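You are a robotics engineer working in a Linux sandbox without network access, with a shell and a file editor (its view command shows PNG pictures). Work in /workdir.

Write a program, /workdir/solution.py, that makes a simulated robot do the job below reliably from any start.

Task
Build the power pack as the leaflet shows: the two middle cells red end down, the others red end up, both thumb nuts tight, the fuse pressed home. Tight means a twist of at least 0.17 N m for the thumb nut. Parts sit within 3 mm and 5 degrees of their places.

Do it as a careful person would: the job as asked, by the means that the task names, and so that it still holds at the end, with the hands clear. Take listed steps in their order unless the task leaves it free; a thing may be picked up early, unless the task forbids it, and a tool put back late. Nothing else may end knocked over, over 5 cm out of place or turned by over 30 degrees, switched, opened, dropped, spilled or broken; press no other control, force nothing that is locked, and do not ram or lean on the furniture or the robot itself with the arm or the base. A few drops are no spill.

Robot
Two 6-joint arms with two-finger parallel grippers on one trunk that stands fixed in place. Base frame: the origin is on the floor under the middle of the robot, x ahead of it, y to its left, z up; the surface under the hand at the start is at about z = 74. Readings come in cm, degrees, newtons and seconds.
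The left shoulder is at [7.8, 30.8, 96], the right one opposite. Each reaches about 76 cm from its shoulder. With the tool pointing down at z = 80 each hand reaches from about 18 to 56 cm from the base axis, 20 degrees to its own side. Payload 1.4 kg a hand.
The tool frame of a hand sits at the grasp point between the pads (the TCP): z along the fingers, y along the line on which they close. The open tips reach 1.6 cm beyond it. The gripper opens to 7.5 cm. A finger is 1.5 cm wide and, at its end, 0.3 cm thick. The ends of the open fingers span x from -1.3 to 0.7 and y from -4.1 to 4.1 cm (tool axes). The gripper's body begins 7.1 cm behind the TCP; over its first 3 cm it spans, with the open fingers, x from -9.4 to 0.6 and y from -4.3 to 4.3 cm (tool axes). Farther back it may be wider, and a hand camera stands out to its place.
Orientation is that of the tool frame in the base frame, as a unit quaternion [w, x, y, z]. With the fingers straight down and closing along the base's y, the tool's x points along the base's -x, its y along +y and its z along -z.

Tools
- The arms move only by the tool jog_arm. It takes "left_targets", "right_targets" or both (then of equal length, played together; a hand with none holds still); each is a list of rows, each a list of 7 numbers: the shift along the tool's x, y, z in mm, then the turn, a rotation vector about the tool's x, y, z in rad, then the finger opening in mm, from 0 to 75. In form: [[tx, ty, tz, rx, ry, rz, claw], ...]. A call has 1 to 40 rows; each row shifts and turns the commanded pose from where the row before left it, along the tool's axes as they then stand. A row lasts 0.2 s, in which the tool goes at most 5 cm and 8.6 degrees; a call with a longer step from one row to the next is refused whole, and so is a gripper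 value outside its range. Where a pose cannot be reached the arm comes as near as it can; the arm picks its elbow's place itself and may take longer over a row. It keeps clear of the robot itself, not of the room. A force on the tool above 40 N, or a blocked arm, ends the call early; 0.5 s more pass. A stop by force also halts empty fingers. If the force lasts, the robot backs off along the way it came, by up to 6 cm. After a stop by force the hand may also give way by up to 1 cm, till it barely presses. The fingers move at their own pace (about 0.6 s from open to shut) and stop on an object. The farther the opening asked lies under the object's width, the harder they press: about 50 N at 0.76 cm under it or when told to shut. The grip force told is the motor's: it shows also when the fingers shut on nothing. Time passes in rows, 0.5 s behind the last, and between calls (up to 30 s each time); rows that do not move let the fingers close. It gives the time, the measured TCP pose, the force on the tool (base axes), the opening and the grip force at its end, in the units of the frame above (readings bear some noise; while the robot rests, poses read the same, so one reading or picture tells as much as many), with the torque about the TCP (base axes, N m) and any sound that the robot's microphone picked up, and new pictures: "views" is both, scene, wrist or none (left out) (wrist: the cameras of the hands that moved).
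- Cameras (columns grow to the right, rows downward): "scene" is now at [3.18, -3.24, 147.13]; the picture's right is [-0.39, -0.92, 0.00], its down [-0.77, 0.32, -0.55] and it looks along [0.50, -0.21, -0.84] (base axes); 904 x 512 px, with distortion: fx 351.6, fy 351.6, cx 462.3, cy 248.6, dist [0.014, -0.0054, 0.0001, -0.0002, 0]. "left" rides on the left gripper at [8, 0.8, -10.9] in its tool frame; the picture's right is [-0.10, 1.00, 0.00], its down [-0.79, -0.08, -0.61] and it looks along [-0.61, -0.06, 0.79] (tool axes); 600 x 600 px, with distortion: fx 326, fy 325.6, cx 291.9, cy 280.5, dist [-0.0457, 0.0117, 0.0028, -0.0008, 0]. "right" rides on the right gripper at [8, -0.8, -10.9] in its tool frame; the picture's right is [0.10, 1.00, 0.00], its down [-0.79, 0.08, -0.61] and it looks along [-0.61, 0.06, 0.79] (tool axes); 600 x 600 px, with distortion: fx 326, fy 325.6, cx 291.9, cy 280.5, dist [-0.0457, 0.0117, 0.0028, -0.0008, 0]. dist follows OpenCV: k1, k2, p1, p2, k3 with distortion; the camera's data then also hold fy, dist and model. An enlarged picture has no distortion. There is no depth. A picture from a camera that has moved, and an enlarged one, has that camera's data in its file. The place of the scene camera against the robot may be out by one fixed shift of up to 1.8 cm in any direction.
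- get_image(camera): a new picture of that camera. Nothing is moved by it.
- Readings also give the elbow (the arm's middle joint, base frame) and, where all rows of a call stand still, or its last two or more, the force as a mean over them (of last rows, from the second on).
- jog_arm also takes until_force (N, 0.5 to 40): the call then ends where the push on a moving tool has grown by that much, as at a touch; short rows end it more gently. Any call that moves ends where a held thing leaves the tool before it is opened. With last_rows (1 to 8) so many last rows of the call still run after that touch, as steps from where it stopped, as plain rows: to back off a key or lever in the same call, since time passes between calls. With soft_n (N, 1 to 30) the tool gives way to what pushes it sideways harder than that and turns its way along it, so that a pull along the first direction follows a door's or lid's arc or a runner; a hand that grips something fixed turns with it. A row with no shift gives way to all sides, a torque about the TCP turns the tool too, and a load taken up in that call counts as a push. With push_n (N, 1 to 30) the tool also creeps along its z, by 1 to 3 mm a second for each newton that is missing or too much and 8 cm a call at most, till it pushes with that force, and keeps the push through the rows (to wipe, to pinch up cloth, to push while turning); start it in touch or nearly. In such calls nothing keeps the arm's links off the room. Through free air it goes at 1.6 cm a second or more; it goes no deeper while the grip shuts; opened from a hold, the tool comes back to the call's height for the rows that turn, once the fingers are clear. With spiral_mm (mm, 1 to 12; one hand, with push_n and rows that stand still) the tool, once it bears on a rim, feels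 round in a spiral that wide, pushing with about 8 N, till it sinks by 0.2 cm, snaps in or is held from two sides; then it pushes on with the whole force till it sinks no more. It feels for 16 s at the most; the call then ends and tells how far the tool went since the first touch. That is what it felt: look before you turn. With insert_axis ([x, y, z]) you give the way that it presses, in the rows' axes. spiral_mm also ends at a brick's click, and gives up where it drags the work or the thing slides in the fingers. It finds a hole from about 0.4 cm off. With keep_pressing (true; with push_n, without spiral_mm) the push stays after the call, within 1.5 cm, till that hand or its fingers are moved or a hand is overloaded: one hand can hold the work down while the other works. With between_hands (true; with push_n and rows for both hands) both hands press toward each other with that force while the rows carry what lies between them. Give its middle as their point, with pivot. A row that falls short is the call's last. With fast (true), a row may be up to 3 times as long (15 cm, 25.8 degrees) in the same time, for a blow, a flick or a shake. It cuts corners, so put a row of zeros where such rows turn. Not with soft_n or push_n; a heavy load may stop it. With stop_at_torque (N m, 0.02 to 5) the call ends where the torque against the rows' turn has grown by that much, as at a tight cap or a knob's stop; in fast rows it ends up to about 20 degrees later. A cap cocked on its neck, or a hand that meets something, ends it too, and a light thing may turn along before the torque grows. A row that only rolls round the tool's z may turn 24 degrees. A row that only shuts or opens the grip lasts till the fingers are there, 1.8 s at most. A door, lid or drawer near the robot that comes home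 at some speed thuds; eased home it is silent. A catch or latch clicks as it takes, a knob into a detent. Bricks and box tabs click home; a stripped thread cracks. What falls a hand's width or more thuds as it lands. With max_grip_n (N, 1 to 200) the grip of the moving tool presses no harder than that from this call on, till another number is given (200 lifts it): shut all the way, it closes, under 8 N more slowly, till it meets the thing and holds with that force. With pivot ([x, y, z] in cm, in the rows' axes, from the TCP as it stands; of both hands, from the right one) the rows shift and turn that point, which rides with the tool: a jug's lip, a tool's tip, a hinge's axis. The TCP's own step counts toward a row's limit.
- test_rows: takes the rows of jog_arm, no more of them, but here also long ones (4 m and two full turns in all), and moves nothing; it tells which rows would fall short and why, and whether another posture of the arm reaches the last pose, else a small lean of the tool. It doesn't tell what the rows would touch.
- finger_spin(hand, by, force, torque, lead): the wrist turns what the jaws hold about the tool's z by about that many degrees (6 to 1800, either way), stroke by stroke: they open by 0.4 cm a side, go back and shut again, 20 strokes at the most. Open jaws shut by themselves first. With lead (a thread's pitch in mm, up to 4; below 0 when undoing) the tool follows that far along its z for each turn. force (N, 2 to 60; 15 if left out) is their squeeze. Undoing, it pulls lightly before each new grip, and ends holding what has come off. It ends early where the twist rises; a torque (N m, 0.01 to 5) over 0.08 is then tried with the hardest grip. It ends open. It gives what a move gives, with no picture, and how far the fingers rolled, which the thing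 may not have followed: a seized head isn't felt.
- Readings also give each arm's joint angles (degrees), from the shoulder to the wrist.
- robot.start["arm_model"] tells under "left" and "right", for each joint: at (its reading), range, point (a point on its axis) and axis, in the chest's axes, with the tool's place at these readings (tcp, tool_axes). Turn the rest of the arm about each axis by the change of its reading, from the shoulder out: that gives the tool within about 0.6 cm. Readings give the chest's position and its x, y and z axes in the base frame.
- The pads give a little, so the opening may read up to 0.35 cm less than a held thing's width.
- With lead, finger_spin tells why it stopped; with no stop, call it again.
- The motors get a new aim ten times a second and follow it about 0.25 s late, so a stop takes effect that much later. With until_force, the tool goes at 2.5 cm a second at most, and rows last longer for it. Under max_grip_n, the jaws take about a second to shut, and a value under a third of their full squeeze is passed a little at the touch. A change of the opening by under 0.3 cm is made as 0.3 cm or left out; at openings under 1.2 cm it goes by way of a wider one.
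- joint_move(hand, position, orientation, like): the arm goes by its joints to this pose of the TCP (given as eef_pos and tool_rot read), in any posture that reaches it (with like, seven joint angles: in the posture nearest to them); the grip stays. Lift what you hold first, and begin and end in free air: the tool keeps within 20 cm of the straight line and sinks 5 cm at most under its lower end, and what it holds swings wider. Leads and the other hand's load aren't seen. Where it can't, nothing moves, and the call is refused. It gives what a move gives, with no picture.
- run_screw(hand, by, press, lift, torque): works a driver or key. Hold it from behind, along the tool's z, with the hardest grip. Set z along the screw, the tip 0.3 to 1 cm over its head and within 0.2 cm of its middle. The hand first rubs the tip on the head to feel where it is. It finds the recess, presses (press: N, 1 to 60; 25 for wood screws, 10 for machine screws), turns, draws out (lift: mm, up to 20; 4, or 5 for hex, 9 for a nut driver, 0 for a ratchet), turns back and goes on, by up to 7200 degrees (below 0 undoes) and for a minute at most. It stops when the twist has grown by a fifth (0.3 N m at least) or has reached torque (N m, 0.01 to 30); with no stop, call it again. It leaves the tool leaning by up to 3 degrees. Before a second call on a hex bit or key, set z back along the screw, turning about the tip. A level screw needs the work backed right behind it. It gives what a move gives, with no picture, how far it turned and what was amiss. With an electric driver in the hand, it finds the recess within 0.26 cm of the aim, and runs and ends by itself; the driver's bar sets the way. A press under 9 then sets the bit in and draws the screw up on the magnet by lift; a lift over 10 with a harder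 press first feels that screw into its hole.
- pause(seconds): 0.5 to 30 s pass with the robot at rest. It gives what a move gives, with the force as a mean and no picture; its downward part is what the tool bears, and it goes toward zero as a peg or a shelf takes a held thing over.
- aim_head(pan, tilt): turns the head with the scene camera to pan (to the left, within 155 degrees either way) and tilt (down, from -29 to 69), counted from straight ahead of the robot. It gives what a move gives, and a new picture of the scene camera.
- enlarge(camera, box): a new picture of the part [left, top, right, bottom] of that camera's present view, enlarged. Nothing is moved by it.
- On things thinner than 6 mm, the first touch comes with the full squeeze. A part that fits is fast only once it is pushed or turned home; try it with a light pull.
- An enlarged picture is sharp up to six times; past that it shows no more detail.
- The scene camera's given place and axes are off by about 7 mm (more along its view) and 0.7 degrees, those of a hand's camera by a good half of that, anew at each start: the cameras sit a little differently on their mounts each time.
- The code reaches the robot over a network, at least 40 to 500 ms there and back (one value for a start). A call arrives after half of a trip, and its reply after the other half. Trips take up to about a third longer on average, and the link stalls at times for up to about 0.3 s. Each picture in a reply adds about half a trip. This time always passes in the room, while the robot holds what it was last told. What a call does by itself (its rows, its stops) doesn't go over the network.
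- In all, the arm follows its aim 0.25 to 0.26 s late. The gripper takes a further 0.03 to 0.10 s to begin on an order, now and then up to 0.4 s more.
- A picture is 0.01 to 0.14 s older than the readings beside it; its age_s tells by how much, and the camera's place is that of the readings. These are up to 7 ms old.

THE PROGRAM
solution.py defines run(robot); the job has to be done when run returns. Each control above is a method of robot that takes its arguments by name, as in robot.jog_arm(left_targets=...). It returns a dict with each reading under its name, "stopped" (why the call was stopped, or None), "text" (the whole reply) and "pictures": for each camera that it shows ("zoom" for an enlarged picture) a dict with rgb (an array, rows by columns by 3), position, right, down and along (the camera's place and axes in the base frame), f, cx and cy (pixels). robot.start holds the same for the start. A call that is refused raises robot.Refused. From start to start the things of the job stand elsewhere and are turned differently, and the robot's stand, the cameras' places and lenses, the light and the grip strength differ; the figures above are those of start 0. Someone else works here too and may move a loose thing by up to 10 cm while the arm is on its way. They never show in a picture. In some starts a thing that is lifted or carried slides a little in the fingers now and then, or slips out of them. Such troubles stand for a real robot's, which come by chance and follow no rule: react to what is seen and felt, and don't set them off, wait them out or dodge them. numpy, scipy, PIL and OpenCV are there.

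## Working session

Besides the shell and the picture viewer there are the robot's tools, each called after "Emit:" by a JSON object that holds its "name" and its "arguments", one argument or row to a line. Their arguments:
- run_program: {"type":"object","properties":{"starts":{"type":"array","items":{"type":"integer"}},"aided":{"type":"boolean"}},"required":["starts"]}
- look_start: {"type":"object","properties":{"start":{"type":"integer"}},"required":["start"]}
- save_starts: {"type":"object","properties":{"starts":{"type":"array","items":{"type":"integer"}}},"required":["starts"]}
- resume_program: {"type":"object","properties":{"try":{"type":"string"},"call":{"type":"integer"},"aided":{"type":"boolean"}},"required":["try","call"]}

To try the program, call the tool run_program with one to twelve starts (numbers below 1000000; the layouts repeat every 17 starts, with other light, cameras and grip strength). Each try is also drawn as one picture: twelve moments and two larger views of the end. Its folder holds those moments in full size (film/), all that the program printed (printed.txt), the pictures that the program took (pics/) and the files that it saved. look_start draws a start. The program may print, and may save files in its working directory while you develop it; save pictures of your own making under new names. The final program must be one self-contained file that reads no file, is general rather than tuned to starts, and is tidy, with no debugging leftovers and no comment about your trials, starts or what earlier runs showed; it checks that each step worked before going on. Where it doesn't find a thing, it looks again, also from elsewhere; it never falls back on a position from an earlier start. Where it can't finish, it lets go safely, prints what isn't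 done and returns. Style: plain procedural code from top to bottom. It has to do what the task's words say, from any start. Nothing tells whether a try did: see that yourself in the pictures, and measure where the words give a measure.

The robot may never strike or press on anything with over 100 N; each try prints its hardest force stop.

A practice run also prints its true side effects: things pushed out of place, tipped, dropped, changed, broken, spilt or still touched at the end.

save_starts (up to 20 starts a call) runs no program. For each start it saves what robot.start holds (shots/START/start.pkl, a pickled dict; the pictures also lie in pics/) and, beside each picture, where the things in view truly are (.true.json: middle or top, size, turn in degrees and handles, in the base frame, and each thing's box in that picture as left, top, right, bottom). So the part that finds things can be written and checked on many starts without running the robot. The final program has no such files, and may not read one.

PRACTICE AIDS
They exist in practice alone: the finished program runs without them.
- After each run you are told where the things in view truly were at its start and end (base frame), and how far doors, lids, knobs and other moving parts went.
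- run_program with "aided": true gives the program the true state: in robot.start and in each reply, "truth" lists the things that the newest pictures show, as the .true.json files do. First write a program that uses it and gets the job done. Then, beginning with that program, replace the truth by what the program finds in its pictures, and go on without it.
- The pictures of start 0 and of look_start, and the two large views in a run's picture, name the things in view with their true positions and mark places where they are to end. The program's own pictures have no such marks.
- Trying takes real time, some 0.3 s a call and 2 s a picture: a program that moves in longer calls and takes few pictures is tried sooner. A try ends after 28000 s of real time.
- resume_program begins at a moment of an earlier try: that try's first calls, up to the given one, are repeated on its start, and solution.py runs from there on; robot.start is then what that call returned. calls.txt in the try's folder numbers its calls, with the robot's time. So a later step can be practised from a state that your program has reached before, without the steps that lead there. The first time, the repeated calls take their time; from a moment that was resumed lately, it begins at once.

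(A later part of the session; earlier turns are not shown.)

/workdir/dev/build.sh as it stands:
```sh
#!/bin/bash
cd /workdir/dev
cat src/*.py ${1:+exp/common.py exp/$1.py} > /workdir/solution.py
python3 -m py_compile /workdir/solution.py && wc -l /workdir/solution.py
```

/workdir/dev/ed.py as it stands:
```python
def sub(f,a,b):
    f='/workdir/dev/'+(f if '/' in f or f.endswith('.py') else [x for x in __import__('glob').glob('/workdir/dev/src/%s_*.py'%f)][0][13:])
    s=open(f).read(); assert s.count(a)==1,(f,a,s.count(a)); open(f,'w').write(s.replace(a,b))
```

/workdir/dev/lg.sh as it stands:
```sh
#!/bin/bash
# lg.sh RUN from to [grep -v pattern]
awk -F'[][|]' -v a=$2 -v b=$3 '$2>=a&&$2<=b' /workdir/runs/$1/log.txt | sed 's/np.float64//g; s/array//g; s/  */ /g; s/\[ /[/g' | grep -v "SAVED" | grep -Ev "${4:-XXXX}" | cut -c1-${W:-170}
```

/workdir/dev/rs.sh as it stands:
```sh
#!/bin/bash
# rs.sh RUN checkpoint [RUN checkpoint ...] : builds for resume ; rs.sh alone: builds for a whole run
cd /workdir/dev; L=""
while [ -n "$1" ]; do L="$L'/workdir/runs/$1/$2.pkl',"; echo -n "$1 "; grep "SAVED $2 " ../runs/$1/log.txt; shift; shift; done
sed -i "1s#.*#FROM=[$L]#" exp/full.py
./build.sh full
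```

```bash
cd /workdir/dev; cat src/h_plan.py; cat exp/drop_tail.py; cat dr.sh
```

```text
# ----------------------------------------------------------------------------- grips

def grips(R, floor, width, leans, flips=(0,), final=False):
    """Ways to hold a part. R has z toward the hand and y along the closing; the fingertips end at the point floor.

    Each grip gives the tool's pose in the part's frame."""
    ways = []
    for flip, lean in itertools.product(flips, leans):
        hand = pointing(flip, lean)
        lowest = min((hand @ (x, 0, TIP))[2] for x in FINGER[0][1:3])
        tool_pose = pose(R, floor) @ pose(hand, (-(hand @ (0, 0, TIP - 0.3))[0], 0, -lowest))
        ways.append(dict(tool=tool_pose, up=R[:, 2], width=width, lean=lean, final=final and -15 < lean < 35,
                         cost=(abs(lean - 4) / 25) ** 2, doubt=0.0))
    return ways


LEANS = (0, 10, 20, 30, 40, -10, -20, -30)
UPRIGHT, ACROSS, OVERTURNED = np.eye(3), rz(90), rx(180)
GRIPS = {
    "base": [dict(g, up=-g["tool"][:3, 2]) for x, y in POSTS
             for g in grips(UPRIGHT, (x, y, 3.3), 1.12, (10, 20, 30, 40), range(30, 390, 60))],
    "cell": grips(UPRIGHT, (0, 0, 4.7), 1.84, LEANS, final=True) + grips(OVERTURNED, (0, 0, 1.8), 1.84, LEANS, final=True)
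            + [g for z in (1.4, 5.1, 3.25) for g in grips(ry(90), (-0.8, 0, z), 1.84, (0, 20, 40, -20), (0, 180))]
            + grips(ry(90) @ ACROSS, (-0.5, 0, 3.25), 6.5, (10, 25, 40), (0, 180)),
    "frame": grips(UPRIGHT, (0, 0, 0), 5.94, LEANS, final=True)
             + [g for x in (-3.5, 3.5) for g in grips(OVERTURNED, (x, 0, 0.8), 5.94, LEANS)],
    "wide cap": grips(UPRIGHT, (0, 0, 0.15), 5.9, LEANS, final=True) + grips(ACROSS, (0, 0, 0.15), 5.2, LEANS)
                + grips(OVERTURNED @ ACROSS, (0, 0, 1.05), 5.2, LEANS) + grips(OVERTURNED, (0, 0, 1.05), 5.9, LEANS),
    "narrow cap": grips(UPRIGHT, (0, 0, 0.15), 5.9, LEANS, final=True) + grips(ACROSS, (0, 0, 0.15), 2.5, LEANS)
                  + grips(OVERTURNED @ ACROSS, (0, 0, 1.05), 2.5, LEANS) + grips(OVERTURNED, (0, 0, 1.05), 5.9, LEANS),
    "board": grips(UPRIGHT, (0, 0, 1.85), 1.17, LEANS, (0, 180), True)
             + grips(ACROSS, (0, 0, 1.8), 3.38, LEANS, (0, 180), True) + grips(OVERTURNED, (0, 0, 1.95), 4.97, LEANS, (0, 180)),
    "nut": grips(UPRIGHT, (0, 0, 0.25), 2.38, LEANS, final=True) + grips(OVERTURNED, (0, 0, 1.27), 2.38, LEANS)
           + [dict(g, cost=g["cost"] + 2) for g in grips(rx(55) @ ACROSS, (0, 0.5, 0.55), 2.38, (0, 15, -15), (0, 180))],
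    "fuse": grips(rx(-90) @ ACROSS, (0, -0.45, 2.0), 2.88, LEANS, (0, 180))
            + grips(UPRIGHT, (0, 0, 2.0), 0.9, (0, 10, 20), final=True),
}
for ways in GRIPS.values():
    for number, way in enumerate(ways):
        way["name"] = number
PLAY = 1.4


def likenesses(kind, T, step=15):
    """The poses at which a part is the same as at T."""
    return [T @ pose(rz(turn)) for turn in range(0, 360, KINDS[kind]["period"] or step)]


# ----------------------------------------------------------------------------- planning

ROBOT_BODY = moved(body_of(ROBOT_PLATE), np.eye(4))


@functools.lru_cache(None)
def kind_body(kind):
    return body_of([s for s in KINDS[kind]["shape"] if np.ptp(s["corners"][:, 2]) > 0.05])


def body_at(kind, T):
    return moved(kind_body(kind), T)


def other_arm(bench, arm):
    return bench["arms"][arm is bench["arms"][0]]


def without(things, skip):
    return [thing for thing in things if not any(thing is other for other in skip)]


def standing(bench, but=()):
    """The known things that are in no hand, but these."""
    return without(bench["things"], list(but) + [arm["held"] for arm in bench["arms"]])


def obstacles(bench, but=()):
    return [body_at(thing["kind"], thing["pose"]) for thing in standing(bench, but)] + [ROBOT_BODY]


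def hand_at(T, opening):
    return moved(hand_body(round(min(opening, 7.5), 1)), T)


def arm_bodies(arm, T):
    """The hand at pose T and what it holds."""
    bodies = [hand_at(T, max(arm["width"], arm["claw"]))]
    return bodies + ([body_at(arm["held"]["kind"], T @ arm["hold"])] if arm["held"] else [])


def strain(margin):
    """The cost of coming within so many degrees of a joint's limit."""
    return 4 / (min(margin, 25) + 2)


def stance(hand, kind, T, grip, around, play=PLAY, rise=3.5, near=None):
    """The best pose for a hand on a part at T with a grip, its fingers open by play; or None.

    Gives its cost, the part's pose that fits the grip, and the tool's pose. Near a pose already chosen, less room will do.
    A part that lies on top of something may be taken less deep."""
    options, least_margin, least_space = [], *((3, 0.15) if near is None else (0, 0.02))
    bottom = move_points(T, kind_body(kind)["points"])[:, 2].min()
    for A, shy in itertools.product(likenesses(kind, T), (0, 0.35)[:1 + (bottom > TABLE + 0.5 and play == PLAY)]):
        up = A[:3, :3] @ grip["up"]
        A = lifted(A, shy, up)
        if up[2] > 0.68 and room(hand, A @ grip["tool"]) > least_margin:
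            margin = min(room(hand, lifted(A @ grip["tool"], height, up)) for height in (0, rise))
            change = 0 if near is None else np.linalg.norm(difference(near, A @ grip["tool"])[3:])
            cost = grip["cost"] + grip["doubt"] + strain(margin) + change + 3 * shy
            options += [(cost, A, up)] if margin > least_margin and change < 0.7 else []
    best, floor = None, min(TABLE, bottom) - 0.15
    for cost, A, up in sorted(options, key=lambda option: option[0]):
        if best and cost >= best["cost"]:
            break
        body = hand_at(A @ grip["tool"], grip["width"] + play)
        space = gap(body, around, 1.2) if body["low"][2] > floor else 0
        if space > least_space and gap(moved(body, pose(p=rise * up)), around, 1.0) > least_space:
            cost += 0.25 / space
            if not best or cost < best["cost"]:
                best = dict(cost=cost, hand=hand, grip=grip, part=A, tool=A @ grip["tool"], up=up)
    return best


@functools.lru_cache(None)
def meetings(kind, giver, give, take):
    """The easiest poses at which a part can pass from one hand's grip to the other's. The grips are told by name."""
    give, take, taker = GRIPS[kind][give], GRIPS[kind][take], OTHER[giver]
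    holding, options = hand_at(give["tool"], give["width"] + 0.8), []
    turns = [turn for turn in likenesses(kind, np.eye(4), 30)
             if all(gap(hand_at(pose(p=back * turn[:3, :3] @ take["up"]) @ turn @ take["tool"], take["width"] + PLAY),
                        [holding], 1) > 0.45 for back in (0, 1.5, 3))]
    for x, swing, dip, roll in itertools.product((34, 39), (-30, -10, 10, 30), (-10, 5, 20, 40), range(0, 360, 30)):
        A = pose(rz(swing + 90 * SIDE[taker]) @ ry(90 + dip) @ rz(roll), (x, 0, TABLE + 16))
        margin = room(giver, A)
        for turn in turns if margin > 8 else ():
            T = A @ inv(give["tool"])
            options.append((min(margin, room(taker, T @ turn @ take["tool"])), T, turn))
    return sorted((option for option in options if option[0] > 8), key=lambda option: -option[0])[:12]


def meeting(kind, giver, give, take, around):
    """Where two hands can pass a part from the grip give to the grip take, or None."""
    for _, T, turn in meetings(kind, giver, give["name"], take["name"]):
        for lift in (-3, 0, 3, 6, 9):
            P = pose(p=lift * UP) @ T
            back = pose(p=3 * (P @ turn)[:3, :3] @ take["up"])
            poses = [(giver, P @ give["tool"])] + [(OTHER[giver], A @ P @ turn @ take["tool"]) for A in (np.eye(4), back)]
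            margin = min(room(hand, A) for hand, A in poses)
            if margin > 7 and all(body["low"][2] > TABLE + 3 and gap(body, around) > 2.5
                                  for body in (hand_at(A, 5) for _, A in poses)):
                return dict(part=P, turn=turn, take=take, cost=3 * strain(margin))
    return None


def onward(job, hand, grip):
    """How a part gets to its seat from a grip of a hand: by this hand, or passed to the other. None if neither."""
    key = (hand, grip["name"])
    if key not in job["ways"]:
        way = next((s for s in job["seatings"] if s["hand"] == hand and s["grip"] is grip), None)
        takers = [s for s in job["seatings"] if s["hand"] != hand and s["grip"]["up"] @ grip["up"] < 0.5]
        for seating in takers if not way else ():
            if not way or 3.3 + seating["cost"] < way["cost"]:
                place = meeting(job["kind"], hand, grip, seating["grip"], job["around"])
                if place and (not way or 3 + seating["cost"] + place["cost"] < way["cost"]):
                    way = dict(cost=3 + seating["cost"] + place["cost"], meeting=place)
        job["ways"][key] = way
    return job["ways"][key]


def make_job(bench, kind, goal, rise, gone=()):
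    """What is to be planned for a part that belongs at goal, once some things are gone: all ways to hold it there, the best first."""
    around = obstacles(bench, gone)
    seatings = [stance(hand, kind, goal, grip, around, 0.6, rise) for hand in SIDE for grip in GRIPS[kind] if grip["final"]]
    return dict(kind=kind, around=around, ways={}, seatings=sorted(filter(None, seatings), key=lambda s: s["cost"]))


def best_pick(kind, T, around, job=None, hands=SIDE):
    """The best way to pick up a part at T, with what follows for the job counted in; or None."""
    picks = filter(None, (stance(hand, kind, T, grip, around) for hand in hands for grip in GRIPS[kind]))
    best = None
    for pick in sorted(picks, key=lambda p: p["cost"]):
        if best and pick["cost"] >= best["total"]:
            break
        way = job and onward(job, pick["hand"], pick["grip"])
        pick.update(total=pick["cost"] + (way["cost"] if way else 8 if job else 0), leads_on=bool(way))
        best = min(best or pick, pick, key=lambda p: p["total"])
    return best


def distance_from(mask):
    return cv2.distanceTransform(1 - mask, cv2.DIST_L2, 5) / MAP_SCALE


def free_ground(bench, part):
    """A map of how far each place on the table is from anything but this part, in cm."""
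    taken = 1 - bench["bare"]
    for thing in standing(bench, [part]):
        footprint(corners_of(shape_of(thing), thing["pose"]), taken)
    taken[:, :int((20 - MAP_CORNER[0]) * MAP_SCALE)] = 1
    return distance_from(taken)


def on_map(chart, points):
    index = ((np.asarray(points)[..., :2] - MAP_CORNER) * MAP_SCALE).round().astype(int).clip(0, np.subtract(MAP_SIZE, 1))
    return chart[index[..., 1], index[..., 0]]


# The room that a part is given on the table, from other things and from the ground that is reserved for the base.
ROOMY, SCANT, ANYWHERE = (1.8, 3.8), (1.2, 0.7), (0.7, -np.inf)


def resting_place(bench, part, hand, grip, job, margins):
    """Where a hand can put a part down: near by, with room around it, and so that the job can go on from there."""
    kind, around = part["kind"], obstacles(bench, [part])
    free = np.minimum(free_ground(bench, part) - margins[0], distance_from(bench["reserved"]) - margins[1])
    ways = [way["pose"][:3, :3] @ rz(turn) for way in KINDS[kind]["ways"] for turn in (0, 180)] + [UPRIGHT, OVERTURNED]
    flat = max(ways, key=lambda R: (R @ grip["up"])[2].round(2))
    points = kind_body(kind)["points"] @ flat.T
    offset = np.r_[-(points.min(0) + points.max(0))[:2] / 2, TABLE - points[:, 2].min()]
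    places = np.array(list(itertools.product(np.arange(24, 62), np.arange(-50, 42), [0])))
    places = places[on_map(free, places) > np.ptp(points, axis=0)[:2].min() / 2]
    reaches = {side: np.hypot(places[:, 0] - 6, places[:, 1] - 30 * SIDE[side]) for side in SIDE}
    costs = (np.hypot(*(places - part["pose"][:3, 3])[:, :2].T) / 40 + np.maximum(reaches[hand] - 44, 0) / 4
             + np.maximum(reaches[OTHER[hand]] - 44, 0) / (8 if job and not onward(job, hand, grip) else 60)
             + 4 / np.clip(on_map(free, places) + 1.8, 0.1, 8))
    best, tried = None, []
    for k in np.argsort(costs):
        if len(tried) == 10 or (best and best["leads_on"] and len(tried) > 1):
            break
        if any(np.linalg.norm(places[k] - p) < 5 for p in tried):
            continue
        yaws = [yaw for yaw in range(0, 360 if KINDS[kind]["period"] or flat[2, 2] ** 2 < 0.9 else 1, 15)
                if on_map(free, (points[::5] + offset) @ rz(yaw).T + places[k]).min() > 0]
        tried += [places[k]] * bool(yaws)
        puts = [stance(hand, kind, pose(rz(yaw), places[k]) @ pose(flat, offset), grip, around) for yaw in yaws]
        for put in sorted(filter(None, puts), key=lambda s: s["cost"])[::1 if job else 99]:
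            again = best_pick(kind, put["part"], around, job)
            if again:
                put.update(total=costs[k] + put["cost"] + again["total"], leads_on=again["leads_on"] or not job)
                best = min(best or put, put, key=lambda s: s["total"])
    return best


def best_rest(bench, part, hand, grip, job, choices=(ROOMY, SCANT, ANYWHERE)):
    """A resting place with as much room as can be had, but above all one from which the job can go on; or None."""
    best = None
    for rank, margins in enumerate(choices):
        put = None if best and (best["leads_on"] or margins is ANYWHERE) else resting_place(bench, part, hand, grip, job, margins)
        if put and (not best or put["leads_on"]):
            best = dict(put, total=put["total"] + 2 * rank)
    return best


def tips_on(R, point):
    """The tool's pose with the shut fingertips on a point."""
    return pose(R, point) @ pose(p=(-0.1, 0, -TIP))


def plan_drag(bench, part, limit):
    """A shift over the table after which a part can be picked up at a cost under limit, and a hand's pose on top of it.

    As a last resort, it is a push from behind that may topple the part."""
    kind, T, around, free = part["kind"], part["pose"], obstacles(bench, [part]), free_ground(bench, part)
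    body, options = body_at(kind, T), []
    for shift in (length * level(T)[:3, :3] @ rz(turn)[:, 0] for length in (3, 5, 8, 12) for turn in range(0, 360, 30)):
        if on_map(free, body["points"] + shift).min() > 0.6 and all(
                gap(moved(body, pose(p=share * shift)), around, 1) > min(gap(body, around, 1), 0.6) - 0.1 for share in (0.15, 0.4, 0.7)):
            pick = best_pick(kind, pose(p=shift) @ T, around)
            cost = pick["total"] if pick else 50 + np.ptp(body["points"] @ unit(shift))
            options += [(cost + np.linalg.norm(shift) / 10, shift)] if cost < limit else []
    plumb = np.linspace(np.r_[middle_of(part)[:2], body["high"][2]], middle_of(part), 12)
    top = next((point for point in plumb if outside(body, point[None]) < 0.05), plumb[-1])
    for cost, shift in sorted(options, key=lambda option: option[0])[:4]:
        touches, behind = [], (cost > 50) * unit(shift) * (np.ptp(body["points"] @ unit(shift)) / 2 + 0.9)
        for hand, yaw, lean, sway in itertools.product(SIDE, range(0, 360, 30), (15, 35, -5), (0, -15, 15)):
            A = tips_on(rz(yaw) @ rx(sway) @ pointing(0, lean), top - behind)
            poses = [pose(p=place + height * UP) @ A for place in (0, shift) for height in (0, 2.5)]
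            margin = min(room(hand, P) for P in poses)
            space = min(gap(hand_at(P, 0), around, 2) for P in poses) if margin > 4 else 0
            touches += [(strain(margin) + 1 / space + (abs(lean - 15) + abs(sway)) / 50, hand, A)] if space > 0.3 else []
        if touches:
            return (*min(touches, key=lambda touch: touch[0])[1:], shift)
    return None


def raised(hand, q, height):
    """Joint angles near q with the tool at no less than this height, drawn in as far as the reach asks."""
    T = forward(hand, q)
    inward = unit(np.array([6 - T[0, 3], 30 * SIDE[hand] - T[1, 3], 0]))
    for pull in range(0, 16, 2):
        A = pose(p=max(height - T[2, 3], 0) * UP + pull * inward) @ T
        if room(hand, A) > 1:
            return inverse(hand, A)
    return q + (0, -max(height - T[2, 3], 0), 0, 0, 0, 0)


def backed(hand, q, distance):
    """Joint angles with the tool drawn back along its fingers, by this distance or as far as it reaches."""
    poses = [forward(hand, q) @ pose(p=-back * UP) for back in np.linspace(distance, 0, 4)]
    return next((inverse(hand, T) for T in poses if room(hand, T) > 1), q)


def detours(hand, start, goal):
    """The corners, in joint angles, of ways from start to goal: over the top, by the parking place, and round about."""
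    for back, home in ((0, ()), (0, (park_pose(hand),)), (8, ())):
        a, b = (backed(hand, q, back) for q in (start, goal))
        for height in (0, 16, 24) if home else (0, 8, 12, 16, 20, 25, 30):
            yield start, a, raised(hand, a, TABLE + height), *home, raised(hand, b, TABLE + height), b, goal
    for swerve in np.random.default_rng(0).normal(0, 22, (150, 6)):
        by = np.clip((a + b) / 2 + swerve, LOW + 9, HIGH - 9)
        if forward(hand, by)[2, 3] > TABLE + 16 and forward(hand, by)[0, 3] > 18:
            yield start, a, by, b, goal


def route(bench, arm, goal):
    """Joint angles along a way to the joint angles goal that keeps the hand and its load off everything."""
    hand, other = arm["hand"], other_arm(bench, arm)
    around = obstacles(bench) + arm_bodies(other, tool(other))

    def clearance(T):
        return min(min(gap(body, around), body["low"][2] - TABLE) for body in arm_bodies(arm, T))

    ends = [(T[:3, 3], clearance(T)) for T in (tool(arm), forward(hand, goal))]
    best = (-np.inf, None)
    for tried, corners in enumerate(map(np.array, detours(hand, arm["q"], goal))):
        for _ in range(2):
            cut = np.stack([0.8 * corners[:-1] + 0.2 * corners[1:], 0.2 * corners[:-1] + 0.8 * corners[1:]], 1)
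            corners = np.r_[corners[:1], cut.reshape(-1, 6), corners[-1:]]
        path = [q for a, b in zip(corners, corners[1:]) if abs(a - b).max() > 1e-6 for q in between(a, b)] or [goal]
        spare = 0.0
        for q in path:
            T = forward(hand, q)
            needed = min(2.4, *(room_there - 0.2 + 0.25 * np.linalg.norm(T[:3, 3] - place) for place, room_there in ends))
            spare = min(spare, clearance(T) - needed)
            if spare < best[0]:
                break
        best = max(best, (spare, path), key=lambda option: option[0])
        if best[0] >= (0 if tried < 16 else -0.7):
            break
    need(best[0] > -1.6, "there is no free way for the %s hand" % hand)
    return best[1]

# ---- injected slips
import inspect,random
RNG=random.Random(SEED+int(time.time()*1e3))
_clear=clear_hands
def clear_hands(bench):
    DBG['troubles']=DBG.get('troubles',0)+1
    if DBG['troubles']>4: raise RuntimeError('given up')
    _clear(bench)
_getattr=Spy.__getattr__
def spy_get(s,k):
    f=_getattr(s,k)
    if k!='jog_arm': return f
    def g(**kw):
        b=DBG.get('bench'); ph=DBG.get('phase')
        if b and ph:
            hand='left' if 'left_targets' in kw else 'right'; arm=b['arms'][hand=='left']; rows=kw[hand+'_targets']
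            st=[x.function for x in inspect.stack(0)]
            want={'lift':('pick_up','lift'),'fly':('bring','fly'),'near':('bring','fly'),'side':('bring','glide'),'down':('enter',),'trim':('trim',),'meet':('hand_over','fly')}[ph]
            if arm['held'] and arm['held']['kind']!='base' and len(rows)>5 and all(w in st for w in want) and (ph!='near' or len(rows)<40):
                n=len(rows)-3; i=RNG.randrange(max(n-7,1),n) if ph=='near' else RNG.randrange(1,n)
                rows=[list(r) for r in rows[:i+3]]
                for r in rows[i:]: r[6]=min(10*arm['width']+9,75)
                DBG['phase']=None
                f(**dict(kw,**{hand+'_targets':rows})); out=f(**{hand+'_targets':[[0]*7]*2},views='none')
                s.joint_move(hand=hand,position=list(out[hand+'_eef_pos']),orientation=list(out[hand+'_tool_rot']),like=list(out[hand+'_joint angles']))
                say('INJECT',ph,arm['held']['kind'],'row',i,'of',n+3,np.round(out[hand+'_eef_pos'],1))
                return dict(out,stopped='the held thing left the tool')
        return f(**kw)
    return g
Spy.__getattr__=spy_get
_persist2=persist
def persist(bench,action,*d):
    if not DBG.get('skip') and d and action.__name__=='seat_part' and not DBG.get('retry'):
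        k=d[0]['kind']; opts=PHASES or ['lift','fly','fly','near','near','down','down']+['side']*2*(k in('frame','wide cap','board'))+['meet']*2*(k=='fuse' or 'middle' in d[0]['name'])
        if PHASES=='low': opts=['lift','down','down']+['side']*(k in('frame','wide cap','board'))+['trim']*(k!='cell')
        DBG['phase']=RNG.choice(opts) if k!='cell' or RNG.random()<CELLP else None; DBG['troubles']=0
    if not DBG.get('skip') and bench['done']>=UNTIL: return False
    return _persist2(bench,action,*d)
#!/bin/bash
# dr.sh CELLP UNTIL PHASES [RUN ckpt ...] : build with injected slips
cd /workdir/dev; A=$1; B=$2; C=$3; shift; shift; shift; ./rs.sh "$@" | grep SAVED
(cat exp/full.py; echo "SEED=1; CELLP=$A; UNTIL=$B; PHASES=$C"; cat exp/drop_tail.py) > exp/drop.py; ./build.sh drop
```

```bash
cd /workdir/dev; cat > /tmp/e.py <<'E'
from ed import sub
sub('g','''if max(merits) > 1.1 * merits[0] else T''','''if max(merits) > (1.03 if kind == "nut" else 1.1) * merits[0] else T''')
sub('j','''    if np.hypot(*shift[:2]) > slack + 0.05 or shift[2] > slack + 0.1 or tilt > 6:
        del part["seat"]
        part.update(pose=T, askew=True)
''','''    lowest = -0.45 if step["kind"] == "nut" else -np.inf  # a nut that is upside down slides down its rod
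    if np.hypot(*shift[:2]) > slack + 0.05 or not lowest < shift[2] < slack + 0.1 or tilt > 6:
        del part["seat"]
        part.update(pose=T, askew=True, fallen=False)
''')
E
python3 /tmp/e.py 2>&1 || PYTHONPATH=. python3 /tmp/e.py; grep -n "fallen" src/*.py; ./rs.sh; (OMP_NUM_THREADS=1 timeout 500 python3 dry.py 0 1 2 3 4 5 6 7 8 > /tmp/d1.txt 2>&1 &  OMP_NUM_THREADS=1 timeout 500 python3 dry.py 9 10 11 12 13 14 15 16 > /tmp/d2.txt 2>&1; wait); tail -n 12 /tmp/d1.txt /tmp/d2.txt
```

```text
Traceback (most recent call last):
  File "/tmp/e.py", line 1, in <module>
    from ed import sub
ModuleNotFoundError: No module named 'ed'
src/g_scene.py:255:# ----------------------------------------------------------------------------- finding what has fallen
src/i_hand.py:164:    part.update({flag: False for flag in ("askew", "fallen") if flag in part})
src/i_hand.py:185:    if "fallen" in part:
src/j_build.py:39:    """Picks up the handiest of these parts, a fallen one first. One that is hemmed in is drawn into the open, or its neighbour is taken."""
src/j_build.py:42:    plan, part = min(picks, key=lambda pick: pick[0]["total"] - 20 * pick[1].get("fallen", 0) if pick[0] else np.inf)
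src/j_build.py:201:def note_fallen_in(bench, step):
src/j_build.py:202:    """Takes a part that has fallen right into the place of a step for the part of that step."""
src/j_build.py:205:        if part.get("fallen") and (abs(off) < (0.6, 0.6, 1.2, 0.15, 0.15, 0.1)).all() and not part_of(bench, step):
src/j_build.py:206:            part.update(seat=seat, step=step["name"], fallen=False, pose=bench["base"]["pose"] @ seat)
src/j_build.py:222:    note_fallen_in(bench, step)
src/j_build.py:233:        part.update(pose=T, askew=True, fallen=False)
src/m_run.py:67:                things += [dict(kind=kind, pose=T, askew=True, fallen=True)] if score > 0.68 else []
2689 /workdir/solution.py
==> /tmp/d1.txt <==
0 The pack is built. cpu 17 (route 2) sim 964 room 18 24

==> /tmp/d2.txt <==
9 The pack is built. cpu 15 (route 2) sim 894 room 17 20
```

```bash
cd /workdir/dev; tail -n 22 dry.py
```

```text
        for _ in range(40):
            p=t['pose'][:3,3]; T=pose(p=p+np.r_[rng.uniform(-7,7,2)*((.7,1) if t is not b['base'] else (.5,.5)),0])@pose(rz(rng.uniform(0,360)))@pose(p=-p)@t['pose']
            if t['kind'] in('board','fuse') and t['pose'][2,3]>TABLE+.9 and any(o['kind']=='rest' and np.linalg.norm((o['pose']-t['pose'])[:2,3])<8 for o in b['things']): break
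            if ok(t,T,2.0): t['pose']=T; break
def open_bench(robot,arms):
    b=copy.deepcopy(BENCHES[S['seed']%17]); rng=np.random.default_rng(S['seed'])
    if S['seed']>=17: shuffle(b,rng)
    for a in arms: OFFSET[a['hand']][:]=rng.normal(0,2,6); a['q']=park_pose(a['hand'])
    b.update(robot=robot,arms=arms,last_seen={}); S['bench']=b; meetings.cache_clear(); return b
def make_arm(robot,hand): return dict(robot=robot,hand=hand,q=None,offset=OFFSET[hand],sag=np.zeros(6),claw=7.5,width=7.5,held=None)
def one(seed):
    S.clear(); S.update(seed=seed,t=0,log=[''],trouble=[],room=99,route=0,w=0,end='crash'); t=time.process_time()
    try: run(Robot())
    except Exception: S['trouble'].append(traceback.format_exc()[-400:])
    builtins.print(seed,S['end'],'cpu %.0f (route %.0f) sim %.0f room %.0f'%(time.process_time()-t,S['route'],S['t'],S['room']),' '.join(S['log']) if VERBOSE or S['trouble'] else len(S['log']),flush=True)
    for x in sorted(set(S['trouble']),key=S['trouble'].index): builtins.print('    T%d x%d'%(S['trouble'].index(x)+1,S['trouble'].count(x)),x,flush=True)
VERBOSE='-v' in sys.argv
os.makedirs('/tmp/dry',exist_ok=True)
if __name__=='__main__':
    for arg in sys.argv[1].split(','):
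        a=[int(x) for x in arg.split('-')]
        for seed in range(a[0],a[-1]+1): one(seed)
```

```bash
cd /workdir/dev; (OMP_NUM_THREADS=1 timeout 560 python3 dry.py 1-8 > /tmp/d1.txt 2>&1 &  OMP_NUM_THREADS=1 timeout 560 python3 dry.py 10-16 > /tmp/d2.txt 2>&1; wait); tail -n 12 /tmp/d1.txt /tmp/d2.txt; ./rs.sh
```

```text
==> /tmp/d1.txt <==
1 The pack is built. cpu 14 (route 2) sim 995 room 16 25
2 The pack is built. cpu 17 (route 2) sim 903 room 11 22
3 The pack is built. cpu 15 (route 2) sim 875 room 10 21
4 The pack is built. cpu 28 (route 2) sim 921 room 17 23
5 The pack is built. cpu 33 (route 2) sim 973 room 9 24
6 The pack is built. cpu 27 (route 2) sim 1000 room 13 25
7 The pack is built. cpu 23 (route 2) sim 938 room 7 24
8 The pack is built. cpu 19 (route 2) sim 931 room 14 23

==> /tmp/d2.txt <==
10 The pack is built. cpu 35 (route 2) sim 1041 room 8 28
11 The pack is built. cpu 25 (route 2) sim 1020 room 13 26
12 The pack is built. cpu 26 (route 3) sim 961 room 17 24
13 The pack is built. cpu 22 (route 3) sim 984 room 19 25
14 The pack is built. cpu 15 (route 3) sim 896 room 14 20
15 The pack is built. cpu 29 (route 2) sim 1002 room 13  Rce0v Lnu0v Lnu0v Rba30 [36,-2,87 a0.5] Rce-10 Lce20. Lce-10 Rce0. Lce0. Lce10. Lce0. Lce30. Lfr0. Rwi10. Rna10. Rbo10. Lnu0. (228) Lnu0. (224) DRAGr[ 2. -2.] Rfu10 Lfu10.
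    T1 x1 drag fuse
16 The pack is built. cpu 17 (route 2) sim 890 room 10 23
2689 /workdir/solution.py
```

Emit:
{"name": "run_program", "arguments": {
  "starts": [28,29,30,33]
}}

```text
start 28: the program ran to its end; ended at 1385 s after 605 calls; force stops 0; side effects: none; picture: runs/054_start28/film.png
truly, at the start (base frame, cm): pack base middle [55.7, 0.2, 78.9], turned -167.0 degrees; cell middle [64.0, 22.7, 77.2], turned -36.0 degrees; cell middle [57.3, 16.5, 77.6], turned -98.0 degrees; cell middle [56.6, 12.0, 77.6], turned -98.0 degrees; cell middle [52.6, 21.8, 77.6], turned -98.0 degrees; cell middle [51.9, 17.3, 77.6], turned -98.0 degrees; cell middle [37.3, -0.4, 77.2], turned 151.0 degrees; spacer frame middle [40.7, 14.6, 74.4], turned -93.0 degrees; wide contact cap middle [44.6, -20.4, 74.6], turned 151.0 degrees; narrow contact cap middle [61.6, -13.4, 74.6], turned 8.0 degrees; protection board middle [43.7, -32.9, 75.4], turned -72.0 degrees; thumb nut middle [33.7, -24.3, 74.7], turned 82.0 degrees; thumb nut middle [38.2, -6.4, 74.7], turned -63.0 degrees; fuse middle [48.3, -16.4, 74.4], turned 114.0 degrees; blue plug middle [38.1, 41.5, 74.6], turned -90.0 degrees; white plug middle [37.9, 37.0, 74.6], turned -90.0 degrees
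truly, at the end (base frame, cm): pack base middle [41.2, -12.1, 78.9], turned -134.0 degrees; cell middle [38.1, -12.9, 78.5], turned -156.0 degrees; cell middle [41.9, -9.0, 78.5], turned -175.0 degrees; cell middle [44.3, -11.3, 78.5], turned 151.0 degrees; cell middle [40.6, -15.3, 78.5], turned -138.0 degrees; cell middle [40.0, -10.9, 78.5], turned 6.0 degrees; spacer frame middle [41.2, -12.2, 80.6], turned -134.0 degrees; wide contact cap middle [42.1, -11.2, 81.7], turned 46.0 degrees; narrow contact cap middle [39.3, -14.1, 81.7], turned 46.0 degrees; protection board middle [41.2, -12.1, 82.4], turned -133.0 degrees; thumb nut middle [45.0, -8.1, 83.3], turned 132.0 degrees; thumb nut middle [37.3, -16.2, 83.3], turned -84.0 degrees; fuse middle [41.2, -12.1, 84.3], turned -133.0 degrees; blue plug middle [38.1, 41.5, 74.6], turned -90.0 degrees; white plug middle [37.9, 37.0, 74.6], turned -90.0 degrees; purple plug middle [38.2, 32.5, 74.5], turned -90.0 degrees
The pack is built.

start 29: the program ran to its end; ended at 1288 s after 523 calls; force stops 0; side effects: none; picture: runs/054_start29/film.png
truly, at the start (base frame, cm): pack base middle [46.6, -2.9, 78.9], turned -95.0 degrees; cell middle [59.2, 20.4, 77.2], turned -17.0 degrees; cell middle [50.8, 16.9, 77.6], turned -60.0 degrees; cell middle [58.1, 2.8, 77.2], turned -175.0 degrees; cell middle [43.8, 18.3, 77.6], turned -60.0 degrees; cell middle [46.1, 14.3, 77.6], turned -60.0 degrees; cell middle [35.0, 3.2, 77.2], turned -18.0 degrees; spacer frame middle [33.0, 17.9, 74.4], turned -99.0 degrees; wide contact cap middle [36.8, -23.0, 74.6], turned -159.0 degrees; narrow contact cap middle [57.3, -2.8, 74.6], turned 3.0 degrees; protection board middle [50.8, -23.0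, 75.9], turned 164.0 degrees; thumb nut middle [30.7, -12.0, 74.7], turned 113.0 degrees; thumb nut middle [35.8, -13.3, 74.7], turned 83.0 degrees; fuse middle [39.6, -35.6, 74.4], turned -25.0 degrees; blue plug middle [33.1, 41.5, 74.6], turned -90.0 degrees; white plug middle [32.9, 37.0, 74.6], turned -90.0 degrees
truly, at the end (base frame, cm): pack base middle [33.3, 0.4, 78.9], turned -115.0 degrees; cell middle [33.7, -2.8, 78.5], turned -123.0 degrees; cell middle [33.0, 3.5, 78.5], turned 176.0 degrees; cell middle [30.7, -1.4, 78.5], turned 93.0 degrees; cell middle [34.9, -0.4, 78.5], turned 34.0 degrees; cell middle [31.8, 1.1, 78.5], turned 106.0 degrees; spacer frame middle [33.3, 0.3, 80.6], turned -115.0 degrees; wide contact cap middle [33.9, 1.6, 81.7], turned -115.0 degrees; narrow contact cap middle [32.3, -2.1, 81.7], turned 64.0 degrees; protection board middle [33.4, 0.4, 82.4], turned -115.0 degrees; thumb nut middle [35.7, 5.4, 83.3], turned 92.0 degrees; thumb nut middle [31.0, -4.7, 83.3], turned 24.0 degrees; fuse middle [33.4, 0.3, 84.3], turned 65.0 degrees; blue plug middle [33.1, 41.5, 74.6], turned -90.0 degrees; white plug middle [32.9, 37.0, 74.6], turned -90.0 degrees; purple plug middle [33.2, 32.5, 74.5], turned -90.0 degrees
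The pack is built.

start 30: the program ran to its end; ended at 1575 s after 613 calls; force stops 0; side effects: none; picture: runs/054_start30/film.png
truly, at the start (base frame, cm): pack base middle [49.9, -5.7, 78.9], turned -135.0 degrees; cell middle [57.5, 10.1, 77.2], turned -85.0 degrees; cell middle [49.3, 12.3, 77.6], turned -94.0 degrees; cell middle [49.0, 7.7, 77.6], turned -94.0 degrees; cell middle [44.3, 17.3, 77.6], turned -94.0 degrees; cell middle [43.9, 12.7, 77.6], turned -94.0 degrees; cell middle [29.2, -7.6, 77.2], turned 85.0 degrees; spacer frame middle [31.3, 9.0, 74.4], turned -100.0 degrees; wide contact cap middle [31.2, -38.9, 74.6], turned -83.0 degrees; protection board middle [35.8, -23.8, 75.4], turned -116.0 degrees; thumb nut middle [35.5, -2.7, 74.7], turned -9.0 degrees; thumb nut middle [37.7, -11.8, 74.7], turned 175.0 degrees; fuse middle [54.1, -18.3, 74.4], turned 7.0 degrees; blue plug middle [33.1, 36.5, 74.6], turned -90.0 degrees; white plug middle [32.9, 32.0, 74.6], turned -90.0 degrees; board rest middle [47.2, -27.2, 75.0], turned -90.0 degrees
truly, at the end (base frame, cm): pack base middle [40.4, -9.6, 78.9], turned -129.0 degrees; cell middle [37.5, -10.6, 78.5], turned 175.0 degrees; cell middle [40.1, -12.8, 78.5], turned -127.0 degrees; cell middle [40.8, -6.4, 78.5], turned 141.0 degrees; cell middle [39.1, -8.5, 78.5], turned -71.0 degrees; cell middle [41.7, -10.6, 78.5], turned -118.0 degrees; spacer frame middle [40.4, -9.6, 80.6], turned -129.0 degrees; wide contact cap middle [41.2, -8.5, 81.7], turned 52.0 degrees; narrow contact cap middle [38.8, -11.7, 81.7], turned 51.0 degrees; protection board middle [40.4, -9.5, 82.4], turned -128.0 degrees; thumb nut middle [36.9, -13.9, 83.3], turned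 -81.0 degrees; thumb nut middle [43.9, -5.2, 83.3], turned 47.0 degrees; fuse middle [40.3, -9.6, 84.3], turned 52.0 degrees; blue plug middle [33.1, 36.5, 74.6], turned -90.0 degrees; white plug middle [32.9, 32.0, 74.6], turned -90.0 degrees; purple plug middle [33.2, 27.5, 74.5], turned -90.0 degrees
[423] T: a place is out of the left arm's reach
[437] T: a place is out of the left arm's reach
The pack is built.

start 33: the program ran to its end; ended at 1209 s after 495 calls; force stops 0; side effects: none; picture: runs/054_start33/film.png
truly, at the start (base frame, cm): pack base middle [51.8, -2.5, 78.9], turned -134.0 degrees; cell middle [55.4, 15.1, 77.2], turned -79.0 degrees; cell middle [49.0, 17.8, 77.6], turned -92.0 degrees; cell middle [48.9, 13.2, 77.6], turned -92.0 degrees; cell middle [43.7, 22.6, 77.6], turned -92.0 degrees; cell middle [43.6, 18.0, 77.6], turned -92.0 degrees; cell middle [31.2, -0.1, 77.2], turned 94.0 degrees; spacer frame middle [30.9, 10.5, 74.4], turned -93.0 degrees; wide contact cap middle [48.8, -38.0, 74.6], turned 151.0 degrees; narrow contact cap middle [33.1, -37.5, 74.6], turned 166.0 degrees; protection board middle [55.8, -21.9, 75.4], turned -85.0 degrees; thumb nut middle [40.0, -23.3, 74.7], turned -134.0 degrees; thumb nut middle [38.4, 5.2, 74.7], turned -71.0 degrees; fuse middle [30.7, -29.3, 74.4], turned 133.0 degrees; blue plug middle [33.1, 41.5, 74.6], turned -90.0 degrees; white plug middle [32.9, 37.0, 74.6], turned -90.0 degrees
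truly, at the end (base frame, cm): pack base middle [37.7, -6.2, 78.9], turned -176.0 degrees; cell middle [40.5, -7.6, 78.5], turned -99.0 degrees; cell middle [34.9, -4.6, 78.5], turned -84.0 degrees; cell middle [35.2, -8.0, 78.5], turned -112.0 degrees; cell middle [40.3, -4.2, 78.5], turned 22.0 degrees; cell middle [37.6, -4.5, 78.5], turned -137.0 degrees; cell middle [37.9, -7.9, 78.5], turned -169.0 degrees; spacer frame middle [37.7, -6.2, 80.6], turned -175.0 degrees; wide contact cap middle [39.1, -6.1, 81.7], turned -175.0 degrees; narrow contact cap middle [35.0, -6.4, 81.7], turned -175.0 degrees; protection board middle [37.8, -6.1, 82.4], turned -176.0 degrees; thumb nut middle [32.2, -6.6, 83.3], turned 76.0 degrees; thumb nut middle [43.3, -5.8, 83.3], turned 49.0 degrees; fuse middle [37.7, -6.1, 84.3], turned -176.0 degrees; blue plug middle [33.1, 41.5, 74.6], turned -90.0 degrees; white plug middle [32.9, 37.0, 74.6], turned -90.0 degrees
The pack is built.
```

```bash
cd /workdir/dev; cat st.sh; ./st.sh 054; ls ../runs/054_start30 | head -30; cat ../runs/054_start30/printed.txt | tail; W=170 ./lg.sh 054_start30 405 460
```

```text
#!/bin/bash
# st.sh RUNPREFIX : a short summary for each try
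for d in /workdir/runs/$1*; do l=$d/log.txt; echo "$(basename $d): enters $(grep -c ENTER $l) trims $(grep -c ' trim' $l) renew $(grep -c renew_aim $l) drag $(grep -c '> drag' $l) tamp $(grep -c '> tamp' $l) putdown $(grep -c '> put_down' $l) fails: $(grep 'ENTER' $l | grep False | grep -v fuse | awk '{print $3 $4}' | uniq -c | tr -s ' \n' ' ') fuse $(grep -c 'ENTER fuse' $l) snd $(grep SOUND $l | awk '{print $3}' | tr '\n' ' ')"; grep "TROUBLE\|STOP" $l | cut -c1-120; done
054_start28: enters 17 trims 29 renew 27 drag 1 tamp 0 putdown 4 fails:  2 outercell 2 thumbnut  fuse 1 snd snap 
054_start29: enters 14 trims 16 renew 19 drag 0 tamp 0 putdown 1 fails:  fuse 1 snd snap 
054_start30: enters 15 trims 25 renew 24 drag 0 tamp 0 putdown 5 fails:  2 narrowcap  fuse 1 snd snap 
[162|423] TROUBLE a place is out of the left arm's reach
[173|437] TROUBLE a place is out of the left arm's reach
054_start33: enters 14 trims 20 renew 20 drag 0 tamp 0 putdown 0 fails:  1 outercell  fuse 1 snd snap 
calls.txt
d001_29.jpg
d002_31.jpg
d003_36.jpg
d004_38.jpg
d005_43.jpg
d006_47.jpg
d007_49.jpg
d008_54.jpg
d009_63.jpg
d010_66.jpg
d011_71.jpg
d012_74.jpg
d013_85.jpg
d014_88.jpg
d015_93.jpg
d016_96.jpg
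d017_100.jpg
d018_102.jpg
d019_112.jpg
d020_115.jpg
d021_120.jpg
d022_122.jpg
d023_126.jpg
d024_128.jpg
d025_131.jpg
d026_136.jpg
d027_140.jpg
d028_144.jpg
d029_148.jpg
[423] T: a place is out of the left arm's reach
[437] T: a place is out of the left arm's reach
The pack is built.
[405|992] swing [304. 334.] P 6 at 333.0 w 2.18 off [-0.24 -0.01 0.18] [-0.2, -0.2, 4.7] T 0.06
[406|995] swing [334. 364.] P 6 at 363.6 w 2.18 off [-0.2 0.02 0.19] [0.2, -0.6, 4.3] T 0.06
[407|998] swing [364. 394.] P 6 at 393.4 w 2.18 off [-0.12 0.03 0.22] [-2.7, -0.9, 3.6] T 0.03
[408|1001] swing [394. 424.] P 6 at 423.2 w 2.18 off [-0.16 -0.04 0.26] [-0.1, 0.3, 4.0] T 0.06
[409|1004] swing [424. 444.] P 6 at 443.5 w 2.18 off [-0.1 -0.08 0.21] [1.5, 0.5, 5.0] T -0.03
[411|1011] swing [443. 220.] P 0.0 at 219.8 w 3.88 off [-0.09 -0.07 0.1 ] [0.4, -0.4, -0.8] T -0.03
[412|1011] pack score [0.73] change [0. -0. -0. 0.01 0.02 0.01]
[412|1011] nut left 0.158 [38.69 -7.76] -111.9 []
[414|1017] swing [220. 250.] P 6 at 249.4 w 2.18 off [-0.13 -0.02 0.12] [3.3, 3.1, 5.3] T 0.01
[415|1020] swing [250. 280.] P 6 at 279.4 w 2.18 off [-0.16 -0.02 0.14] [1.2, 0.9, 5.7] T -0.03
[416|1023] swing [280. 310.] P 6 at 309.3 w 2.18 off [-0.18 0.03 0.14] [0.8, 0.4, 5.2] T 0.06
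[417|1026] swing [310. 340.] P 6 at 339.5 w 2.18 off [-0.13 0.03 0.13] [-3.5, -2.0, 2.8] T 0.02
[418|1029] swing [340. 370.] P 6 at 369.5 w 2.18 off [-0.14 -0.02 0.15] [-1.2, -1.2, 4.3] T 0.03
[419|1032] swing [370. 400.] P 6 at 399.7 w 2.18 off [-0.07 0.04 0.19] [1.0, 1.0, 4.7] T 0.02
[420|1035] swing [400. 430.] P 6 at 429.6 w 2.18 off [-0.08 -0. 0.2 ] [0.9, 0.7, 5.0] T 0.02
[421|1038] swing [430. 444.] P 6 at 443.1 w 2.14 off [0.01 -0.07 0.23] [-0.6, 0.0, 4.5] T 0.03
[423|1045] swing [443. 220.] P 0.0 at 219.9 w 3.84 off [-0.09 -0.02 0.06] [-0.9, -1.5, -0.5] T 0.01
[424|1045] pack score [0.72] change [0. -0. -0. 0.01 0.02 0.02]
[424|1045] nut left 0.068 [38.68 -7.75] -111.9 []
[426|1051] swing [220. 250.] P 6 at 249.5 w 2.14 off [-0.15 -0.01 0.14] [1.7, 3.5, 5.9] T 0.0
[427|1054] swing [250. 280.] P 6 at 279.3 w 2.14 off [-0.15 0.01 0.13] [1.6, 1.2, 5.0] T 0.0
[428|1057] swing [280. 310.] P 6 at 309.3 w 2.14 off [-0.17 -0.01 0.12] [2.9, 1.9, 5.8] T 0.06
[429|1060] swing [310. 340.] P 6 at 339.4 w 2.14 off [-0.18 0.01 0.09] [3.1, 1.9, 5.4] T 0.01
[430|1063] swing [340. 370.] P 6 at 369.5 w 2.14 off [-0.13 0.03 0.14] [0.0, -1.2, 3.3] T 0.03
[431|1066] swing [370. 400.] P 6 at 400.0 w 2.14 off [-0.13 -0.02 0.17] [2.7, 2.2, 4.9] T 0.03
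[432|1069] swing [400. 430.] P 6 at 429.7 w 2.14 off [-0.1 0. 0.2] [2.8, 1.1, 5.1] T 0.03
[433|1072] swing [430. 444.] P 6 at 443.3 w 2.14 off [-0.07 -0.11 0.21] [-2.8, -1.7, 3.3] T 0.04
[435|1079] swing [443. 220.] P 0.0 at 219.8 w 3.94 off [-0.08 -0.05 -0.01] [2.1, -0.2, -0.3] T 0.01
[436|1079] pack score [0.72] change [0. -0. -0. 0.02 0.03 0.02]
[436|1079] nut left -0.014 [38.67 -7.7 ] -111.7 []
[438|1085] swing [220. 250.] P 6 at 249.4 w 2.14 off [-0.14 -0.02 0.07] [4.0, 3.9, 6.6] T 0.02
[439|1088] swing [250. 280.] P 6 at 279.3 w 2.14 off [-0.1 0.05 0.09] [0.8, -0.2, 4.7] T 0.1
[440|1091] swing [280. 310.] P 6 at 309.4 w 2.14 off [-0.11 0.04 0.1 ] [2.9, 2.6, 5.9] T -0.02
[441|1094] swing [310. 340.] P 6 at 339.3 w 2.14 off [-0.07 0.03 0.09] [-0.7, -0.7, 4.1] T 0.07
[442|1097] swing [340. 370.] P 6 at 368.1 w 2.14 off [-0.1 -0.06 0.12] [-1.5, -2.0, 4.2] T 0.23
[443|1100] swing [370. 370.] P 16 at 368.4 w 2.14 off [-0.13 -0.01 0.34] [5.5, 3.3, 15.2] T 0.27
[444|1102] swing [370. 370.] P 26 at 368.8 w 2.14 off [-0.12 -0.09 0.58] [-4.2, -2.5, 22.0] T 0.18
[445|1104] swing [370. 374.] P 26 at 371.7 w 2.14 off [-0.12 -0.08 0.59] [-2.8, -1.9, 21.4] T 0.36
[446|1106] swing [374. 378.] P 26 at 375.2 w 2.14 off [-0.12 -0.08 0.6 ] [-5.6, -4.4, 21.2] T 0.27
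[448|1113] swing [375. 220.] P 0.0 at 219.9 w 3.84 off [-0.28 0.1 -0.02] [-1.4, -0.6, -0.4] T 0.01
[449|1113] pack score [0.72] change [0. -0. -0. 0.01 0.03 0.01]
[449|1113] nut left -0.050 [38.65 -7.69] -112.2 [0.23, 0.36, 0.27]
[450|1117] == seat_part thumb nut 2
[450|1117] > pick_up nut right
[451|1124] > renew_aim right
[453|1125] locate nut True [0.97] moved [-0.04 -0.07 0.04] turn [-0.29 0.25 -0.76] at [37.11 -35.1 74.05]
[457|1135] grasp right nut lean 0 miss [-0.24 -0.09 -0.16 0.16 -0.59 0.03] w 2.24 q [-8. 37. 111. 33. 0. -7.]
[459|1137] hold nut score [0.72, 1.0] change [-0.02 0.01 -0.04 -0.11 -0.05 -0.06] vs grip [-0.25 0.01 -0.2 -0.11 -0.63 -0.06] w 2.24
```

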